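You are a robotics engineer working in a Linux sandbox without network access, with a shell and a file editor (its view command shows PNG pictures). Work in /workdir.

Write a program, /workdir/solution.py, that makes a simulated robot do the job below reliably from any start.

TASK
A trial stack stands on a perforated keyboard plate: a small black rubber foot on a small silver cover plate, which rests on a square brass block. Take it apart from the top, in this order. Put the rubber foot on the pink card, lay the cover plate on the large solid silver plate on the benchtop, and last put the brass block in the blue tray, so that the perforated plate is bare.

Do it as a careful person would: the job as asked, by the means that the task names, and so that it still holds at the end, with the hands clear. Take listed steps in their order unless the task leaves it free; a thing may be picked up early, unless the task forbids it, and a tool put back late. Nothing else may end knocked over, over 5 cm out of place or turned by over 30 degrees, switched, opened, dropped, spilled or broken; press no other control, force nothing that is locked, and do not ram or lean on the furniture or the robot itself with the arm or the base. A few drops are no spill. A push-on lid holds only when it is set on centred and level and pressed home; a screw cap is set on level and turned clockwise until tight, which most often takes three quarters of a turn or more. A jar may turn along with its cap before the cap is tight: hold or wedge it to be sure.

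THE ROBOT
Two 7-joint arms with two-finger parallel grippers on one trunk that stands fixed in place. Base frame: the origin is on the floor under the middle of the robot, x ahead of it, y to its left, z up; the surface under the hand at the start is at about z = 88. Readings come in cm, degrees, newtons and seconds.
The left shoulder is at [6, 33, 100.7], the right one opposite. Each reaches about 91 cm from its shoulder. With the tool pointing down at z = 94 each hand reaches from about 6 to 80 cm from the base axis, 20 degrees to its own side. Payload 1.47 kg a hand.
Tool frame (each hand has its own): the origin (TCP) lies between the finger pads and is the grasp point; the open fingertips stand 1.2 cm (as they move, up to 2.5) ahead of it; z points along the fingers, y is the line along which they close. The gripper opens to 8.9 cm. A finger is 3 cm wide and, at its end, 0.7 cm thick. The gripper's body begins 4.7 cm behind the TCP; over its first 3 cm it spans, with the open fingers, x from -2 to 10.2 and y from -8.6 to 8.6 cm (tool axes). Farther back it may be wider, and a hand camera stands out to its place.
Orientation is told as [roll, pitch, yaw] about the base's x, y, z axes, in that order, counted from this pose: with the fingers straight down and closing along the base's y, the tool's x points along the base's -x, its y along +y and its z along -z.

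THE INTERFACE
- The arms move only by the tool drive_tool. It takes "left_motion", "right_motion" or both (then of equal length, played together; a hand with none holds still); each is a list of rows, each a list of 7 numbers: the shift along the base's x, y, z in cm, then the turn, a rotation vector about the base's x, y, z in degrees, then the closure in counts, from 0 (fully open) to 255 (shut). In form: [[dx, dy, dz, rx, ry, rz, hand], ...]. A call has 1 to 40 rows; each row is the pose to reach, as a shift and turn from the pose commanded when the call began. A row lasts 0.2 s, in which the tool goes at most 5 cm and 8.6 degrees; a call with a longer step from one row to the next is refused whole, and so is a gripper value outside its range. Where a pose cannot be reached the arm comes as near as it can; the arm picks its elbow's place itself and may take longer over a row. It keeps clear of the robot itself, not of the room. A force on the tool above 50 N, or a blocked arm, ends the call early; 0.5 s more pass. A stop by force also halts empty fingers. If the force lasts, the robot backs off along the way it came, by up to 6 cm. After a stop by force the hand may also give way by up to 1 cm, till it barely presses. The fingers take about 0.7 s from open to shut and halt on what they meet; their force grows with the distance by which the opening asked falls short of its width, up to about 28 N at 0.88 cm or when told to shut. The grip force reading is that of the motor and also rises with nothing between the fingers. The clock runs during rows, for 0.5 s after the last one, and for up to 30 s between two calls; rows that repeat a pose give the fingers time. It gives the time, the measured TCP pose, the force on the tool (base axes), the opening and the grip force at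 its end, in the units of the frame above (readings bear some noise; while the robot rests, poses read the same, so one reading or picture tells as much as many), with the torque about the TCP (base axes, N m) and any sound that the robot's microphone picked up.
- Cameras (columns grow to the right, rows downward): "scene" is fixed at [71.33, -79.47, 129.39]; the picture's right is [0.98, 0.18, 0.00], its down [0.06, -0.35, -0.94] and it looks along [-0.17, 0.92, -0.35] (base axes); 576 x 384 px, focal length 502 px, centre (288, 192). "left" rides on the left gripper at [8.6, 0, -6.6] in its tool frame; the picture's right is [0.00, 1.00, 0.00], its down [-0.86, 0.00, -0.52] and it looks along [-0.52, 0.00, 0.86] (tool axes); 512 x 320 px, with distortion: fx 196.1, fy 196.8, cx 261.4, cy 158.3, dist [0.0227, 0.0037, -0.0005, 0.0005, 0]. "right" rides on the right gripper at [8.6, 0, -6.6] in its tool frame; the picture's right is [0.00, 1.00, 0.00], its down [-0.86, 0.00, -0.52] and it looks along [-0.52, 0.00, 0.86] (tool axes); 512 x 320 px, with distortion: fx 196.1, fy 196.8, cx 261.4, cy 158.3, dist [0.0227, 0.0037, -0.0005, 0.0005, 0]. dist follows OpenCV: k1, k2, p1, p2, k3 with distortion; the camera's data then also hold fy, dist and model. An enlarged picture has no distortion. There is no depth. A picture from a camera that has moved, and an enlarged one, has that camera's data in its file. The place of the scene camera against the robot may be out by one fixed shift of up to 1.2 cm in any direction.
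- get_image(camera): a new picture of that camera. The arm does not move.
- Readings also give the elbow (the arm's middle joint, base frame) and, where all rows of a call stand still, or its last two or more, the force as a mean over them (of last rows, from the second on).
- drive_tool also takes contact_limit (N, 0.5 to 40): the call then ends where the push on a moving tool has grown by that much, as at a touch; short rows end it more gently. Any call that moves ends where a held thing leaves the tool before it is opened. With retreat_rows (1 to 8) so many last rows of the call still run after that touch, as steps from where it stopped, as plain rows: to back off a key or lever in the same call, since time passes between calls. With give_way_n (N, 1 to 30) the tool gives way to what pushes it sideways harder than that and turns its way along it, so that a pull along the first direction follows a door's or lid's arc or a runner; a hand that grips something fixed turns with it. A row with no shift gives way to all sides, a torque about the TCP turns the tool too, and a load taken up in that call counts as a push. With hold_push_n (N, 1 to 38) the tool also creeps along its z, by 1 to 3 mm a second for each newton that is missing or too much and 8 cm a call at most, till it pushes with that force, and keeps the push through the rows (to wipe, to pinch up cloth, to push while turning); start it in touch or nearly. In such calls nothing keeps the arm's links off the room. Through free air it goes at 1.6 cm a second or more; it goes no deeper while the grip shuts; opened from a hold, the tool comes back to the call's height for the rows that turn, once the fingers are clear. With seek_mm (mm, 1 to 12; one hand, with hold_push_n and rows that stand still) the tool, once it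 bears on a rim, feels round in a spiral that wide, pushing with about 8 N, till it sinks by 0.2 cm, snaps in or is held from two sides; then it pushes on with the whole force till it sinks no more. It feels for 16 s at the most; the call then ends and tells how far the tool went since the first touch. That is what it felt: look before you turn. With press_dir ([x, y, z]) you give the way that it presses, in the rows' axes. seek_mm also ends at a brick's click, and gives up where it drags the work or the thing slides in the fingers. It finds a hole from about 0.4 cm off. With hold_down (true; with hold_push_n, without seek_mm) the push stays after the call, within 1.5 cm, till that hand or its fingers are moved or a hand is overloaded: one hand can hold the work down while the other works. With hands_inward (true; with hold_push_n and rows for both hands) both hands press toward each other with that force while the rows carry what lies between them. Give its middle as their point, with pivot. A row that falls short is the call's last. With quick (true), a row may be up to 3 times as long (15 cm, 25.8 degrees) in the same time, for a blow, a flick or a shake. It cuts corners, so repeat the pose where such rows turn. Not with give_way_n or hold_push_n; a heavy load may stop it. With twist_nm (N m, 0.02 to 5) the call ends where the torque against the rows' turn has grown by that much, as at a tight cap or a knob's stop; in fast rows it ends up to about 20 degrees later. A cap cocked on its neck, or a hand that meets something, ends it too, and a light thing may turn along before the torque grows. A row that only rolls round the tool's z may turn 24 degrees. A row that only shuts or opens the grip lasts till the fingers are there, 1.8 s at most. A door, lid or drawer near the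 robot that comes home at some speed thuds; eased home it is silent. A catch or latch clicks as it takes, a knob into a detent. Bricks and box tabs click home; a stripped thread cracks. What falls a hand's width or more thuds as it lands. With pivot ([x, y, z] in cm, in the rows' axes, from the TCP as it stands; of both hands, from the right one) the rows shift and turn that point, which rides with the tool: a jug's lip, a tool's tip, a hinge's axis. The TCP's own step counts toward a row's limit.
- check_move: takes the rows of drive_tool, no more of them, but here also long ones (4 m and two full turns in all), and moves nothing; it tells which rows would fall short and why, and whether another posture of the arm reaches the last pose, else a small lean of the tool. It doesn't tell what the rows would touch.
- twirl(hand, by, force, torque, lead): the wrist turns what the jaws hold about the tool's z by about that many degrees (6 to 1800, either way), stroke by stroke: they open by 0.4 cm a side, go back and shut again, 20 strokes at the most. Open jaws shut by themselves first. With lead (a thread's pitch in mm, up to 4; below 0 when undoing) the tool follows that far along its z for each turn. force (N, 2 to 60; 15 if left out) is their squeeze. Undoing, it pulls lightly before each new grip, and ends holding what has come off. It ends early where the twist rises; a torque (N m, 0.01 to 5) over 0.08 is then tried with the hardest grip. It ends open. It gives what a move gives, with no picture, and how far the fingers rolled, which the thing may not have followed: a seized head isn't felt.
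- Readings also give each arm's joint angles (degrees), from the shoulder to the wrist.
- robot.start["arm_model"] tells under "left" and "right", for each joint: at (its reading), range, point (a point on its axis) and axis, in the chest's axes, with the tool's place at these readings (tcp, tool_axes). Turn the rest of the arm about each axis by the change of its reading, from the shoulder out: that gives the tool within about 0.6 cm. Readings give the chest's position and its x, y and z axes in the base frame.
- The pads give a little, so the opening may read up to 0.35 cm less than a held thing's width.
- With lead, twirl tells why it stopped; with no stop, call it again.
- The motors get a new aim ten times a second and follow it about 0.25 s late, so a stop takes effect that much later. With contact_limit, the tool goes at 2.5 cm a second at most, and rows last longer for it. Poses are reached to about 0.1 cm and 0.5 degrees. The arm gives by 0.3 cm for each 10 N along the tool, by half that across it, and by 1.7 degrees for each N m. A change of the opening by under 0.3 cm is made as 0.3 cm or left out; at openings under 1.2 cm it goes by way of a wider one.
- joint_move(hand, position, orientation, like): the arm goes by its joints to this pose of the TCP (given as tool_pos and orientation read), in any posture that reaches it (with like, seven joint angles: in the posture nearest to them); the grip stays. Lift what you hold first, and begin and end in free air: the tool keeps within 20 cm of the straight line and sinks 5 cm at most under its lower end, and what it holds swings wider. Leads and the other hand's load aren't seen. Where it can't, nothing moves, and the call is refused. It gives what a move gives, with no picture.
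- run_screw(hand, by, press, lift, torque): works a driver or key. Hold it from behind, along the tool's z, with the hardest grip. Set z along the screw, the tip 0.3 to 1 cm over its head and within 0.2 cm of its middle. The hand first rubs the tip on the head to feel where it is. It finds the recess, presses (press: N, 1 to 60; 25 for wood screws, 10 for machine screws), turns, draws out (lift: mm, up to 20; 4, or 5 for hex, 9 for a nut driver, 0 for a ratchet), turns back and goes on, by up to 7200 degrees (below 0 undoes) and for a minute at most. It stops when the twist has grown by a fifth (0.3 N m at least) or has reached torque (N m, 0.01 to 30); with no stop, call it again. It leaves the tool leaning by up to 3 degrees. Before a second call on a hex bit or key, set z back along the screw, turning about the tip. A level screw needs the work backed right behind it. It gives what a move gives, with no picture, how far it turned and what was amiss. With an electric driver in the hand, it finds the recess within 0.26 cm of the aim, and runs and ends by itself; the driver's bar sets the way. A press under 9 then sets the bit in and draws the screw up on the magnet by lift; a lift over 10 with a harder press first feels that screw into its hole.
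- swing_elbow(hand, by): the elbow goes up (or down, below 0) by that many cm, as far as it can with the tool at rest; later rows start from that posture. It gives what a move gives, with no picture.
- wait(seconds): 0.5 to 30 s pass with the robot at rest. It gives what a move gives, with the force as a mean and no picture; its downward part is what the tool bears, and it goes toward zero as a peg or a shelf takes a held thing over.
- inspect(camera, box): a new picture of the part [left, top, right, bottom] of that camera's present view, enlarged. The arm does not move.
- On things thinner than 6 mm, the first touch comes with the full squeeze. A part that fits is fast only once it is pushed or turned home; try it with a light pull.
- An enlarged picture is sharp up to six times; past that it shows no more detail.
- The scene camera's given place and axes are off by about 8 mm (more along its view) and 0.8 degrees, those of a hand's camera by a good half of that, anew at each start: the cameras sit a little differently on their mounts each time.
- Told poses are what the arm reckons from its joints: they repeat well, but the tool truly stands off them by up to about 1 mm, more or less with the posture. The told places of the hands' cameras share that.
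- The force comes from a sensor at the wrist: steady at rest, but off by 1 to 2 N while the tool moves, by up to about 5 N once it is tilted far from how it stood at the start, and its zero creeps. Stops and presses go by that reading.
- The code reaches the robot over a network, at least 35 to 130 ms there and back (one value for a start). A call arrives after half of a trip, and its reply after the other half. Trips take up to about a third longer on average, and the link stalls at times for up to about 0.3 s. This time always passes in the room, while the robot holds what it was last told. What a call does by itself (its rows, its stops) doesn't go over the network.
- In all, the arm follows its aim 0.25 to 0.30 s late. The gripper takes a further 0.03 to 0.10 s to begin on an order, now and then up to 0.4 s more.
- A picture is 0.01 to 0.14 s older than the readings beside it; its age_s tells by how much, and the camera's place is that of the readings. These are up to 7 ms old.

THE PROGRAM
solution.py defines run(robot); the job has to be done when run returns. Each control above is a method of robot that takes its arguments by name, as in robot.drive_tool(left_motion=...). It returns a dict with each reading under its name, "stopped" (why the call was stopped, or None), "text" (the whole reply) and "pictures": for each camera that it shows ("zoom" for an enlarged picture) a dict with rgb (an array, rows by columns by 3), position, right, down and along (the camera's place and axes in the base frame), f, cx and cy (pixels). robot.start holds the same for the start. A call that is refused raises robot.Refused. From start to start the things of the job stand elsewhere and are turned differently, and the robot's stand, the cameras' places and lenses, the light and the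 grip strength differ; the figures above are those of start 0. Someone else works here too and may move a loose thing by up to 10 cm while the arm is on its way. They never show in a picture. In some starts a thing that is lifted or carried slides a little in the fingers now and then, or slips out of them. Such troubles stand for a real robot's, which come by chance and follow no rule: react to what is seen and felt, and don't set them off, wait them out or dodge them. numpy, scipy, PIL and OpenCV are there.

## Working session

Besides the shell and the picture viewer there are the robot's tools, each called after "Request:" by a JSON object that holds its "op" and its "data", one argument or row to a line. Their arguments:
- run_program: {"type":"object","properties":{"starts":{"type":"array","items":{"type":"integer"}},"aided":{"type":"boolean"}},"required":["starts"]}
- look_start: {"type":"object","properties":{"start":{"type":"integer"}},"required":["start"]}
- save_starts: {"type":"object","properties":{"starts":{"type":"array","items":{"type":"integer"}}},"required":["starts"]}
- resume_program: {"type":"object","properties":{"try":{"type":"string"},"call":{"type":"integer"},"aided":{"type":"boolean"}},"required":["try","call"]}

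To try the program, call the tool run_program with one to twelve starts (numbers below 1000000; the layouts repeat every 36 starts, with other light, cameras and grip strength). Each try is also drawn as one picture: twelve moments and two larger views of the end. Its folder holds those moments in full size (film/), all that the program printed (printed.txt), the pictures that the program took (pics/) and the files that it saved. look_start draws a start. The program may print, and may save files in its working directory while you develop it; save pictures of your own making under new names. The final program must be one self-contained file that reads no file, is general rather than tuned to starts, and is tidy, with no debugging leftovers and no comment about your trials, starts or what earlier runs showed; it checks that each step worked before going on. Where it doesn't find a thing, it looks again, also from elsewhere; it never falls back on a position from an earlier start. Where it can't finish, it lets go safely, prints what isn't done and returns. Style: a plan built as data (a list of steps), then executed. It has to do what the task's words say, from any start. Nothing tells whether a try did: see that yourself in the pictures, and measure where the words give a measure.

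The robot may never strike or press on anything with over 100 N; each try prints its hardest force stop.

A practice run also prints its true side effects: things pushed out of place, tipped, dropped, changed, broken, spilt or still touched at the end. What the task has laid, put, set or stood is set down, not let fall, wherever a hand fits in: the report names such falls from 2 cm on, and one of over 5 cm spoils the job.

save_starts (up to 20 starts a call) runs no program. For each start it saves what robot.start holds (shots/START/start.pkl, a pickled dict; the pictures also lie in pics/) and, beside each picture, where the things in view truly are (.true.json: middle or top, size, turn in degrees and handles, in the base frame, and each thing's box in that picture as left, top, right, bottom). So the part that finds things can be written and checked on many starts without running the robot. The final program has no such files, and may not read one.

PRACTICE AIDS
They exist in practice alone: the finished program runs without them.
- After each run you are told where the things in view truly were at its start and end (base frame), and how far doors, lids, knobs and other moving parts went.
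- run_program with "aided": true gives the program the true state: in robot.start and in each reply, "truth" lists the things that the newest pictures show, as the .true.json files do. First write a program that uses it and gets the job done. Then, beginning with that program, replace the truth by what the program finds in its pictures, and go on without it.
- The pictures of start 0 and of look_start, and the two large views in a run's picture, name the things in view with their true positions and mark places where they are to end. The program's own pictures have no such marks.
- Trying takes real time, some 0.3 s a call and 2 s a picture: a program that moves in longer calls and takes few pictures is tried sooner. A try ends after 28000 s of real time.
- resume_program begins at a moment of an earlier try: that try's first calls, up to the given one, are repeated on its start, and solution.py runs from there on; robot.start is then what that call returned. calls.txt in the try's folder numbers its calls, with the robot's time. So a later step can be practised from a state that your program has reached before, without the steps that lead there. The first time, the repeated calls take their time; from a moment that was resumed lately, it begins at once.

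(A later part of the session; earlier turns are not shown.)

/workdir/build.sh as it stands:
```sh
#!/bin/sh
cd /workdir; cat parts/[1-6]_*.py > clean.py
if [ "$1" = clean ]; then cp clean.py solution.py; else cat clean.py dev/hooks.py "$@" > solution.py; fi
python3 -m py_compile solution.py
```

Request:
{"op": "run_program", "data": {
  "starts": [2,5,8,41,38,44,7,43],
  "aided": true
}}

```text
start 2: the program ran to its end; ended at 268 s after 168 calls; force stops 0; side effects: none; picture: runs/030_start2/film.png
truly, at the start (base frame, cm): rubber foot middle [76.5, 14.4, 90.4], turned -90.0 degrees; index card middle [58.5, 18.0, 88.0], turned -90.0 degrees; arrow key cover plate middle [76.5, 14.3, 89.9], turned -90.0 degrees; short base plate middle [85.7, -3.6, 88.1], turned -91.0 degrees; brass case foot middle [76.5, 14.2, 89.0], turned -90.0 degrees; finished parts tray top [49.8, -3.5, 88.3], turned -18.0 degrees; finished parts tray middle [49.8, -3.5, 89.0], turned -18.0 degrees; red test key middle [70.0, -28.6, 91.5], slid to -0.0 (shut 0.0, open 0.4)
truly, at the end (base frame, cm): rubber foot middle [58.5, 18.0, 88.4], turned -114.0 degrees; index card middle [58.5, 18.0, 88.0], turned -90.0 degrees; arrow key cover plate middle [83.6, -2.2, 88.4], turned -21.0 degrees; short base plate middle [85.7, -3.6, 88.1], turned -91.0 degrees; brass case foot middle [49.8, -3.7, 89.1], turned -101.0 degrees; finished parts tray top [49.7, -3.6, 88.3], turned -18.0 degrees
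truly, parts that move: red test key slides from 0 (shut) to 4 (open) mm: -0 at the start, -0 to -0 on the way, -0 at the end; blue test key slides from 0 (shut) to 4 (open) mm: -0 at the start, -0 to -0 on the way, -0 at the end; green test key slides from 0 (shut) to 4 (open) mm: -0 at the start, -0 to -0 on the way, -0 at the end; yellow test key slides from 0 (shut) to 4 (open) mm: -0 at the start, -0 to -0 on the way, -0 at the end; key tester switch turns from 9 (shut) to -9 (open) degrees: 9 at the start, 9 to 9 on the way, 9 at the end
dropped at 0.89 ([54.5, -2.2, 90.4], 90)
tipped 4.0 ([61.7, -7.4, 88.7], 0)
Done: rubber foot to the pink card.
Done: cover plate to the solid plate.
Done: brass block to the blue tray.
grasps 5 short 0 lost 1 slid 0 turns 0 blocked 0 elbow 108.7 none 3

start 5: the program ran to its end; ended at 212 s after 131 calls; force stops 0; side effects: none; picture: runs/030_start5/film.png
truly, at the start (base frame, cm): rubber foot middle [71.5, -0.6, 90.4], turned -90.0 degrees; index card middle [53.5, 3.0, 88.0], turned -90.0 degrees; arrow key cover plate middle [71.5, -0.7, 89.9], turned -90.0 degrees; short base plate middle [80.7, -18.6, 88.1], turned -91.0 degrees; brass case foot middle [71.5, -0.8, 89.0], turned -90.0 degrees; finished parts tray top [51.0, -36.6, 88.3], turned -14.0 degrees; finished parts tray middle [51.0, -36.6, 89.0], turned -14.0 degrees
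truly, at the end (base frame, cm): rubber foot middle [53.6, 2.8, 88.4], turned -89.0 degrees; index card middle [53.5, 3.0, 88.0], turned -90.0 degrees; arrow key cover plate middle [80.8, -18.4, 88.4], turned -151.0 degrees; short base plate middle [80.7, -18.6, 88.1], turned -91.0 degrees; brass case foot middle [51.1, -36.8, 89.1], turned -89.0 degrees; finished parts tray top [51.0, -36.6, 88.3], turned -14.0 degrees; finished parts tray middle [51.0, -36.6, 89.0], turned -14.0 degrees; blue test key middle [65.0, -50.8, 91.5], slid to -0.0 (shut 0.0, open 0.4); green test key middle [65.0, -48.4, 91.5], slid to -0.0 (shut 0.0, open 0.4); yellow test key middle [65.0, -46.0, 91.5], slid to -0.0 (shut 0.0, open 0.4); red test key middle [65.0, -43.6, 91.5], slid to -0.0 (shut 0.0, open 0.4); red-stem key switch middle [64.7, -61.5, 89.2], turned -66.0 degrees; key tester middle [68.0, -48.0, 89.4], turned -90.0 degrees; brown-stem key switch middle [64.7, -64.8, 89.2], turned -96.0 degrees; key tester switch middle [69.8, -52.4, 90.8], turned to 9.0 degrees (shut 9.0, open -9.0); blue-stem key switch middle [64.6, -69.0, 89.2], turned -71.0 degrees
truly, parts that move: yellow test key slides from 0 (shut) to 4 (open) mm: -0 at the start, -0 to -0 on the way, -0 at the end; green test key slides from 0 (shut) to 4 (open) mm: -0 at the start, -0 to -0 on the way, -0 at the end; red test key slides from 0 (shut) to 4 (open) mm: -0 at the start, -0 to -0 on the way, -0 at the end; blue test key slides from 0 (shut) to 4 (open) mm: -0 at the start, -0 to -0 on the way, -0 at the end; key tester switch turns from 9 (shut) to -9 (open) degrees: 9 at the start, 9 to 9 on the way, 9 at the end
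dropped at -0.36 ([56.7, -26.7, 88.7], 0)
Done: rubber foot to the pink card.
Done: cover plate to the solid plate.
Done: brass block to the blue tray.
grasps 4 short 0 lost 1 slid 0 turns 0 blocked 0 elbow 113.1 none 1

start 8: the program ran to its end; ended at 221 s after 133 calls; force stops 0; side effects: none; picture: runs/030_start8/film.png
truly, at the start (base frame, cm): rubber foot middle [71.5, 4.4, 90.4], turned -90.0 degrees; index card middle [53.5, 8.0, 88.0], turned -90.0 degrees; arrow key cover plate middle [71.5, 4.3, 89.9], turned -90.0 degrees; short base plate middle [80.7, -13.6, 88.1], turned -91.0 degrees; brass case foot middle [71.5, 4.2, 89.0], turned -90.0 degrees; finished parts tray top [41.2, -32.5, 88.3], turned -173.0 degrees; finished parts tray middle [41.2, -32.5, 89.0], turned -173.0 degrees; red test key middle [65.0, -38.6, 91.5], slid to -0.0 (shut 0.0, open 0.4); yellow test key middle [65.0, -41.0, 91.5], slid to -0.0 (shut 0.0, open 0.4); green test key middle [65.0, -43.4, 91.5], slid to -0.0 (shut 0.0, open 0.4)
truly, at the end (base frame, cm): rubber foot middle [53.5, 7.7, 88.4], turned -87.0 degrees; index card middle [53.5, 8.0, 88.0], turned -90.0 degrees; arrow key cover plate middle [80.8, -13.7, 88.4], turned -151.0 degrees; short base plate middle [80.7, -13.6, 88.1], turned -91.0 degrees; brass case foot middle [38.7, -33.9, 89.1], turned -76.0 degrees; finished parts tray top [38.4, -33.9, 88.3], turned -163.0 degrees; finished parts tray middle [38.4, -33.9, 89.0], turned -163.0 degrees; blue test key middle [65.0, -45.8, 91.5], slid to -0.0 (shut 0.0, open 0.4); green test key middle [65.0, -43.4, 91.5], slid to -0.0 (shut 0.0, open 0.4); yellow test key middle [65.0, -41.0, 91.5], slid to -0.0 (shut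 0.0, open 0.4); red test key middle [65.0, -38.6, 91.5], slid to -0.0 (shut 0.0, open 0.4); red-stem key switch middle [64.7, -56.5, 89.2], turned -66.0 degrees; brown-stem key switch middle [64.7, -59.8, 89.2], turned -96.0 degrees; blue-stem key switch middle [64.6, -64.0, 89.2], turned -71.0 degrees; switch tray middle [66.5, -60.0, 88.9], turned -88.0 degrees; key tester middle [68.0, -43.0, 89.4], turned -90.0 degrees
truly, parts that move: red test key slides from 0 (shut) to 4 (open) mm: -0 at the start, -0 to -0 on the way, -0 at the end; yellow test key slides from 0 (shut) to 4 (open) mm: -0 at the start, -0 to -0 on the way, -0 at the end; green test key slides from 0 (shut) to 4 (open) mm: -0 at the start, -0 to -0 on the way, -0 at the end; blue test key slides from 0 (shut) to 4 (open) mm: -0 at the start, -0 to -0 on the way, -0 at the end; key tester switch turns from 9 (shut) to -9 (open) degrees: 9 at the start, 9 to 9 on the way, 9 at the end
dropped at -0.51 ([47.4, -27.0, 88.7], 0)
Done: rubber foot to the pink card.
Done: cover plate to the solid plate.
Done: brass block to the blue tray.
grasps 4 short 0 lost 0 slid 0 turns 0 blocked 0 elbow 102.3 none 1

start 41: the program ran to its end; ended at 221 s after 131 calls; force stops 0; side effects: none; picture: runs/030_start41/film.png
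truly, at the start (base frame, cm): rubber foot middle [71.5, -0.6, 90.4], turned -90.0 degrees; index card middle [53.5, 3.0, 88.0], turned -90.0 degrees; arrow key cover plate middle [71.5, -0.7, 89.9], turned -90.0 degrees; short base plate middle [80.7, -18.6, 88.1], turned -91.0 degrees; brass case foot middle [71.5, -0.8, 89.0], turned -90.0 degrees; finished parts tray top [51.0, -36.6, 88.3], turned -14.0 degrees; finished parts tray middle [51.0, -36.6, 89.0], turned -14.0 degrees
truly, at the end (base frame, cm): rubber foot middle [53.6, 3.0, 88.4], turned -89.0 degrees; index card middle [53.5, 3.0, 88.0], turned -90.0 degrees; arrow key cover plate middle [80.7, -18.6, 88.4], turned -151.0 degrees; short base plate middle [80.7, -18.6, 88.1], turned -91.0 degrees; brass case foot middle [49.7, -40.4, 89.1], turned -110.0 degrees; finished parts tray top [49.7, -40.4, 88.3], turned -18.0 degrees; finished parts tray middle [49.7, -40.4, 89.0], turned -18.0 degrees; blue test key middle [65.0, -50.8, 91.5], slid to -0.0 (shut 0.0, open 0.4); green test key middle [65.0, -48.4, 91.5], slid to -0.0 (shut 0.0, open 0.4); yellow test key middle [65.0, -46.0, 91.5], slid to -0.0 (shut 0.0, open 0.4); red test key middle [65.0, -43.6, 91.5], slid to -0.0 (shut 0.0, open 0.4); red-stem key switch middle [64.7, -61.5, 89.2], turned -66.0 degrees; key tester middle [68.0, -48.0, 89.4], turned -90.0 degrees; brown-stem key switch middle [64.7, -64.8, 89.2], turned -96.0 degrees; key tester switch middle [69.8, -52.4, 90.8], turned to 9.0 degrees (shut 9.0, open -9.0); blue-stem key switch middle [64.6, -69.0, 89.2], turned -71.0 degrees
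truly, parts that move: yellow test key slides from 0 (shut) to 4 (open) mm: -0 at the start, -0 to -0 on the way, -0 at the end; red test key slides from 0 (shut) to 4 (open) mm: -0 at the start, -0 to -0 on the way, -0 at the end; green test key slides from 0 (shut) to 4 (open) mm: -0 at the start, -0 to -0 on the way, -0 at the end; blue test key slides from 0 (shut) to 4 (open) mm: -0 at the start, -0 to -0 on the way, -0 at the end; key tester switch turns from 9 (shut) to -9 (open) degrees: 9 at the start, 9 to 9 on the way, 9 at the end
dropped at -0.53 ([53.1, -30.9, 88.7], 0)
Done: rubber foot to the pink card.
Done: cover plate to the solid plate.
Done: brass block to the blue tray.
grasps 4 short 0 lost 0 slid 0 turns 0 blocked 0 elbow 113.19 none 2

start 38: the program ran to its end; ended at 330 s after 205 calls; force stops 0; side effects: none; picture: runs/030_start38/film.png
truly, at the start (base frame, cm): rubber foot middle [76.5, 14.4, 90.4], turned -90.0 degrees; index card middle [58.5, 18.0, 88.0], turned -90.0 degrees; arrow key cover plate middle [76.5, 14.3, 89.9], turned -90.0 degrees; short base plate middle [85.7, -3.6, 88.1], turned -91.0 degrees; brass case foot middle [76.5, 14.2, 89.0], turned -90.0 degrees; finished parts tray top [49.8, -3.5, 88.3], turned -18.0 degrees; finished parts tray middle [49.8, -3.5, 89.0], turned -18.0 degrees
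truly, at the end (base frame, cm): rubber foot middle [58.5, 17.7, 88.4], turned -86.0 degrees; index card middle [58.5, 18.0, 88.0], turned -90.0 degrees; arrow key cover plate middle [82.6, -3.6, 88.4], turned -32.0 degrees; short base plate middle [85.7, -3.6, 88.1], turned -91.0 degrees; brass case foot middle [49.7, -3.5, 89.1], turned 136.0 degrees; finished parts tray top [49.7, -3.5, 88.3], turned -18.0 degrees; brown-stem key switch middle [69.7, -49.8, 89.2], turned -96.0 degrees; blue-stem key switch middle [69.6, -54.0, 89.2], turned -71.0 degrees; red-stem key switch middle [69.7, -46.5, 89.2], turned -66.0 degrees; blue test key middle [70.0, -35.8, 91.5], slid to -0.0 (shut 0.0, open 0.4)
truly, parts that move: blue test key slides from 0 (shut) to 4 (open) mm: -0 at the start, -0 to -0 on the way, -0 at the end; green test key slides from 0 (shut) to 4 (open) mm: -0 at the start, -0 to -0 on the way, -0 at the end; yellow test key slides from 0 (shut) to 4 (open) mm: -0 at the start, -0 to -0 on the way, -0 at the end; red test key slides from 0 (shut) to 4 (open) mm: -0 at the start, -0 to -0 on the way, -0 at the end; key tester switch turns from 9 (shut) to -9 (open) degrees: 9 at the start, 9 to 9 on the way, 9 at the end
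dropped at 1.1 ([54.3, -2.4, 90.4], 90)
tipped 4.0 None
tipped 1.4 ([50.8, 7.2, 90.0], 90)
tipped 4.0 ([47.5, 9.4, 88.7], 0)
Done: rubber foot to the pink card.
Done: cover plate to the solid plate.
Done: brass block to the blue tray.
grasps 4 short 0 lost 0 slid 0 turns 0 blocked 0 elbow 108.18 none 4

start 44: the program ran to its end; ended at 256 s after 169 calls; force stops 0; side effects: none; picture: runs/030_start44/film.png
truly, at the start (base frame, cm): rubber foot middle [71.5, 4.4, 90.4], turned -90.0 degrees; index card middle [53.5, 8.0, 88.0], turned -90.0 degrees; arrow key cover plate middle [71.5, 4.3, 89.9], turned -90.0 degrees; short base plate middle [80.7, -13.6, 88.1], turned -91.0 degrees; brass case foot middle [71.5, 4.2, 89.0], turned -90.0 degrees; finished parts tray top [41.2, -32.5, 88.3], turned -173.0 degrees; finished parts tray middle [41.2, -32.5, 89.0], turned -173.0 degrees
truly, at the end (base frame, cm): rubber foot middle [53.6, 7.9, 88.4], turned -86.0 degrees; index card middle [53.5, 8.0, 88.0], turned -90.0 degrees; arrow key cover plate middle [80.8, -13.6, 88.4], turned -152.0 degrees; short base plate middle [80.7, -13.6, 88.1], turned -91.0 degrees; brass case foot middle [41.1, -32.7, 89.1], turned -89.0 degrees; finished parts tray top [41.3, -32.5, 88.3], turned -173.0 degrees; finished parts tray middle [41.3, -32.5, 89.0], turned -173.0 degrees; blue test key middle [65.0, -45.8, 91.5], slid to -0.0 (shut 0.0, open 0.4); green test key middle [65.0, -43.4, 91.5], slid to -0.0 (shut 0.0, open 0.4); yellow test key middle [65.0, -41.0, 91.5], slid to -0.0 (shut 0.0, open 0.4); red test key middle [65.0, -38.6, 91.5], slid to -0.0 (shut 0.0, open 0.4); red-stem key switch middle [64.7, -56.5, 89.2], turned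 -66.0 degrees; brown-stem key switch middle [64.7, -59.8, 89.2], turned -96.0 degrees; blue-stem key switch middle [64.6, -64.0, 89.2], turned -71.0 degrees; switch tray middle [66.5, -60.0, 88.9], turned -88.0 degrees; key tester middle [68.0, -43.0, 89.4], turned -90.0 degrees
truly, parts that move: blue test key slides from 0 (shut) to 4 (open) mm: -0 at the start, -0 to -0 on the way, -0 at the end; green test key slides from 0 (shut) to 4 (open) mm: -0 at the start, -0 to -0 on the way, -0 at the end; yellow test key slides from 0 (shut) to 4 (open) mm: -0 at the start, -0 to -0 on the way, -0 at the end; red test key slides from 0 (shut) to 4 (open) mm: -0 at the start, -0 to -0 on the way, -0 at the end; key tester switch turns from 9 (shut) to -9 (open) degrees: 9 at the start, 9 to 9 on the way, 9 at the end
dropped at -0.55 ([71.5, 4.4, 89.0], 0)
Done: rubber foot to the pink card.
Done: cover plate to the solid plate.
Done: brass block to the blue tray.
grasps 4 short 0 lost 1 slid 0 turns 0 blocked 0 elbow 104.49 none 6

start 7: the program ran to its end; ended at 222 s after 132 calls; force stops 0; side effects: none; picture: runs/030_start7/film.png
truly, at the start (base frame, cm): rubber foot middle [66.5, 4.4, 90.4], turned -90.0 degrees; index card middle [48.5, 8.0, 88.0], turned -90.0 degrees; arrow key cover plate middle [66.5, 4.3, 89.9], turned -90.0 degrees; short base plate middle [75.7, -13.6, 88.1], turned -91.0 degrees; brass case foot middle [66.5, 4.2, 89.0], turned -90.0 degrees; finished parts tray top [43.2, -8.7, 88.3], turned 165.0 degrees; finished parts tray middle [43.2, -8.7, 89.0], turned 165.0 degrees; red test key middle [60.0, -38.6, 91.5], slid to -0.0 (shut 0.0, open 0.4); yellow test key middle [60.0, -41.0, 91.5],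 slid to -0.0 (shut 0.0, open 0.4); green test key middle [60.0, -43.4, 91.5], slid to -0.0 (shut 0.0, open 0.4)
truly, at the end (base frame, cm): rubber foot middle [48.6, 7.9, 88.4], turned -90.0 degrees; index card middle [48.5, 8.0, 88.0], turned -90.0 degrees; arrow key cover plate middle [75.9, -13.7, 88.4], turned -150.0 degrees; short base plate middle [75.7, -13.6, 88.1], turned -91.0 degrees; brass case foot middle [43.4, -8.8, 89.1], turned -89.0 degrees; finished parts tray top [43.2, -8.7, 88.3], turned 165.0 degrees; blue test key middle [60.0, -45.8, 91.5], slid to -0.0 (shut 0.0, open 0.4); green test key middle [60.0, -43.4, 91.5], slid to -0.0 (shut 0.0, open 0.4); yellow test key middle [60.0, -41.0, 91.5], slid to -0.0 (shut 0.0, open 0.4); red test key middle [60.0, -38.6, 91.5], slid to -0.0 (shut 0.0, open 0.4); red-stem key switch middle [59.7, -56.5, 89.2], turned -66.0 degrees; brown-stem key switch middle [59.7, -59.8, 89.2], turned -96.0 degrees; blue-stem key switch middle [59.6, -64.0, 89.2], turned -71.0 degrees; key tester switch middle [64.8, -47.4, 90.8], turned to 9.0 degrees (shut 9.0, open -9.0); key tester middle [63.0, -43.0, 89.4], turned -90.0 degrees; switch tray middle [61.5, -60.0, 88.9], turned -88.0 degrees
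truly, parts that move: red test key slides from 0 (shut) to 4 (open) mm: -0 at the start, -0 to -0 on the way, -0 at the end; yellow test key slides from 0 (shut) to 4 (open) mm: -0 at the start, -0 to -0 on the way, -0 at the end; green test key slides from 0 (shut) to 4 (open) mm: -0 at the start, -0 to -0 on the way, -0 at the end; blue test key slides from 0 (shut) to 4 (open) mm: -0 at the start, -0 to -0 on the way, -0 at the end; key tester switch turns from 9 (shut) to -9 (open) degrees: 9 at the start, 9 to 9 on the way, 9 at the end
dropped at 1.21 ([48.6, -5.8, 90.7], 0)
Done: rubber foot to the pink card.
Done: cover plate to the solid plate.
Done: brass block to the blue tray.
grasps 4 short 0 lost 0 slid 0 turns 0 blocked 0 elbow 113.39 none 2

start 43: the program ran to its end; ended at 222 s after 132 calls; force stops 0; side effects: none; picture: runs/030_start43/film.png
truly, at the start (base frame, cm): rubber foot middle [66.5, 4.4, 90.4], turned -90.0 degrees; index card middle [48.5, 8.0, 88.0], turned -90.0 degrees; arrow key cover plate middle [66.5, 4.3, 89.9], turned -90.0 degrees; short base plate middle [75.7, -13.6, 88.1], turned -91.0 degrees; brass case foot middle [66.5, 4.2, 89.0], turned -90.0 degrees; finished parts tray top [43.2, -8.7, 88.3], turned 165.0 degrees; finished parts tray middle [43.2, -8.7, 89.0], turned 165.0 degrees; divider strip middle [70.0, 19.3, 88.1], turned -91.0 degrees; green test key middle [60.0, -43.4, 91.5], slid to -0.0 (shut 0.0, open 0.4); number-pad switch plate middle [75.0, 4.4, 88.1], turned -89.0 degrees
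truly, at the end (base frame, cm): rubber foot middle [48.6, 8.1, 88.4], turned -87.0 degrees; index card middle [48.5, 8.0, 88.0], turned -90.0 degrees; arrow key cover plate middle [75.6, -13.4, 88.4], turned -150.0 degrees; short base plate middle [75.7, -13.6, 88.1], turned -91.0 degrees; brass case foot middle [42.1, -10.9, 89.1], turned -105.0 degrees; finished parts tray top [41.9, -10.7, 88.3], turned 158.0 degrees; key tester middle [63.0, -43.0, 89.4], turned -90.0 degrees; five-light frame plate middle [71.4, 39.0, 88.2], turned -91.0 degrees
truly, parts that move: green test key slides from 0 (shut) to 4 (open) mm: -0 at the start, -0 to -0 on the way, -0 at the end; blue test key slides from 0 (shut) to 4 (open) mm: -0 at the start, -0 to -0 on the way, -0 at the end; key tester switch turns from 9 (shut) to -9 (open) degrees: 9 at the start, 9 to 9 on the way, 9 at the end; yellow test key slides from 0 (shut) to 4 (open) mm: -0 at the start, -0 to -0 on the way, -0 at the end; red test key slides from 0 (shut) to 4 (open) mm: -0 at the start, -0 to -0 on the way, -0 at the end
dropped at -0.48 ([50.2, -4.8, 88.7], 0)
Done: rubber foot to the pink card.
Done: cover plate to the solid plate.
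Done: brass block to the blue tray.
grasps 4 short 0 lost 0 slid 0 turns 0 blocked 0 elbow 113.3 none 2
```

```bash
cd /workdir && grep -E "None|left the|DROPPED" runs/030_start44/log.txt | cut -c1-150; ./build.sh
```

```text
    r 148.2 5 [71.4, 4.24, 94.35] [ 0.2 18.   0.4] F [-0.3, 0.8, 0.4] gap 0.0 19.9  E 113.3 j [50, 57, -40, 49, 27, 66, 22] stopped in row 5 (right ha
 DROPPED
  FIND brass block 2 None [0.12, 0.11, 0.11] [0.39, 0.25, 0.34]
  FIND brass block 2 None [0.19, 0.18, 0.16] [0.47, 0.5, 0.33]
  FIND brass block 2 None [0.12, 0.12, 0.11] [0.26, 0.0, 0.45]
  FIND brass block 2 None [0.21, 0.2, 0.2] [0.24, 0.15, 0.45]
  FIND brass block 2 None [0.21, 0.2, 0.2] [0.25, 0.09, 0.38]
  FIND brass block 2 None [0.16, 0.11, 0.11] [0.15, 0.14, 0.02]
   ELBOW [1.8, -62.2, 104.49] -> [-18.91, -34.21, 117.01] 1.9000000000000057 [1.5, -67.0, -6.3, 151.0, 0.2, 63.7, -11.1] None t: 200.5|left_tool_pos: 
```

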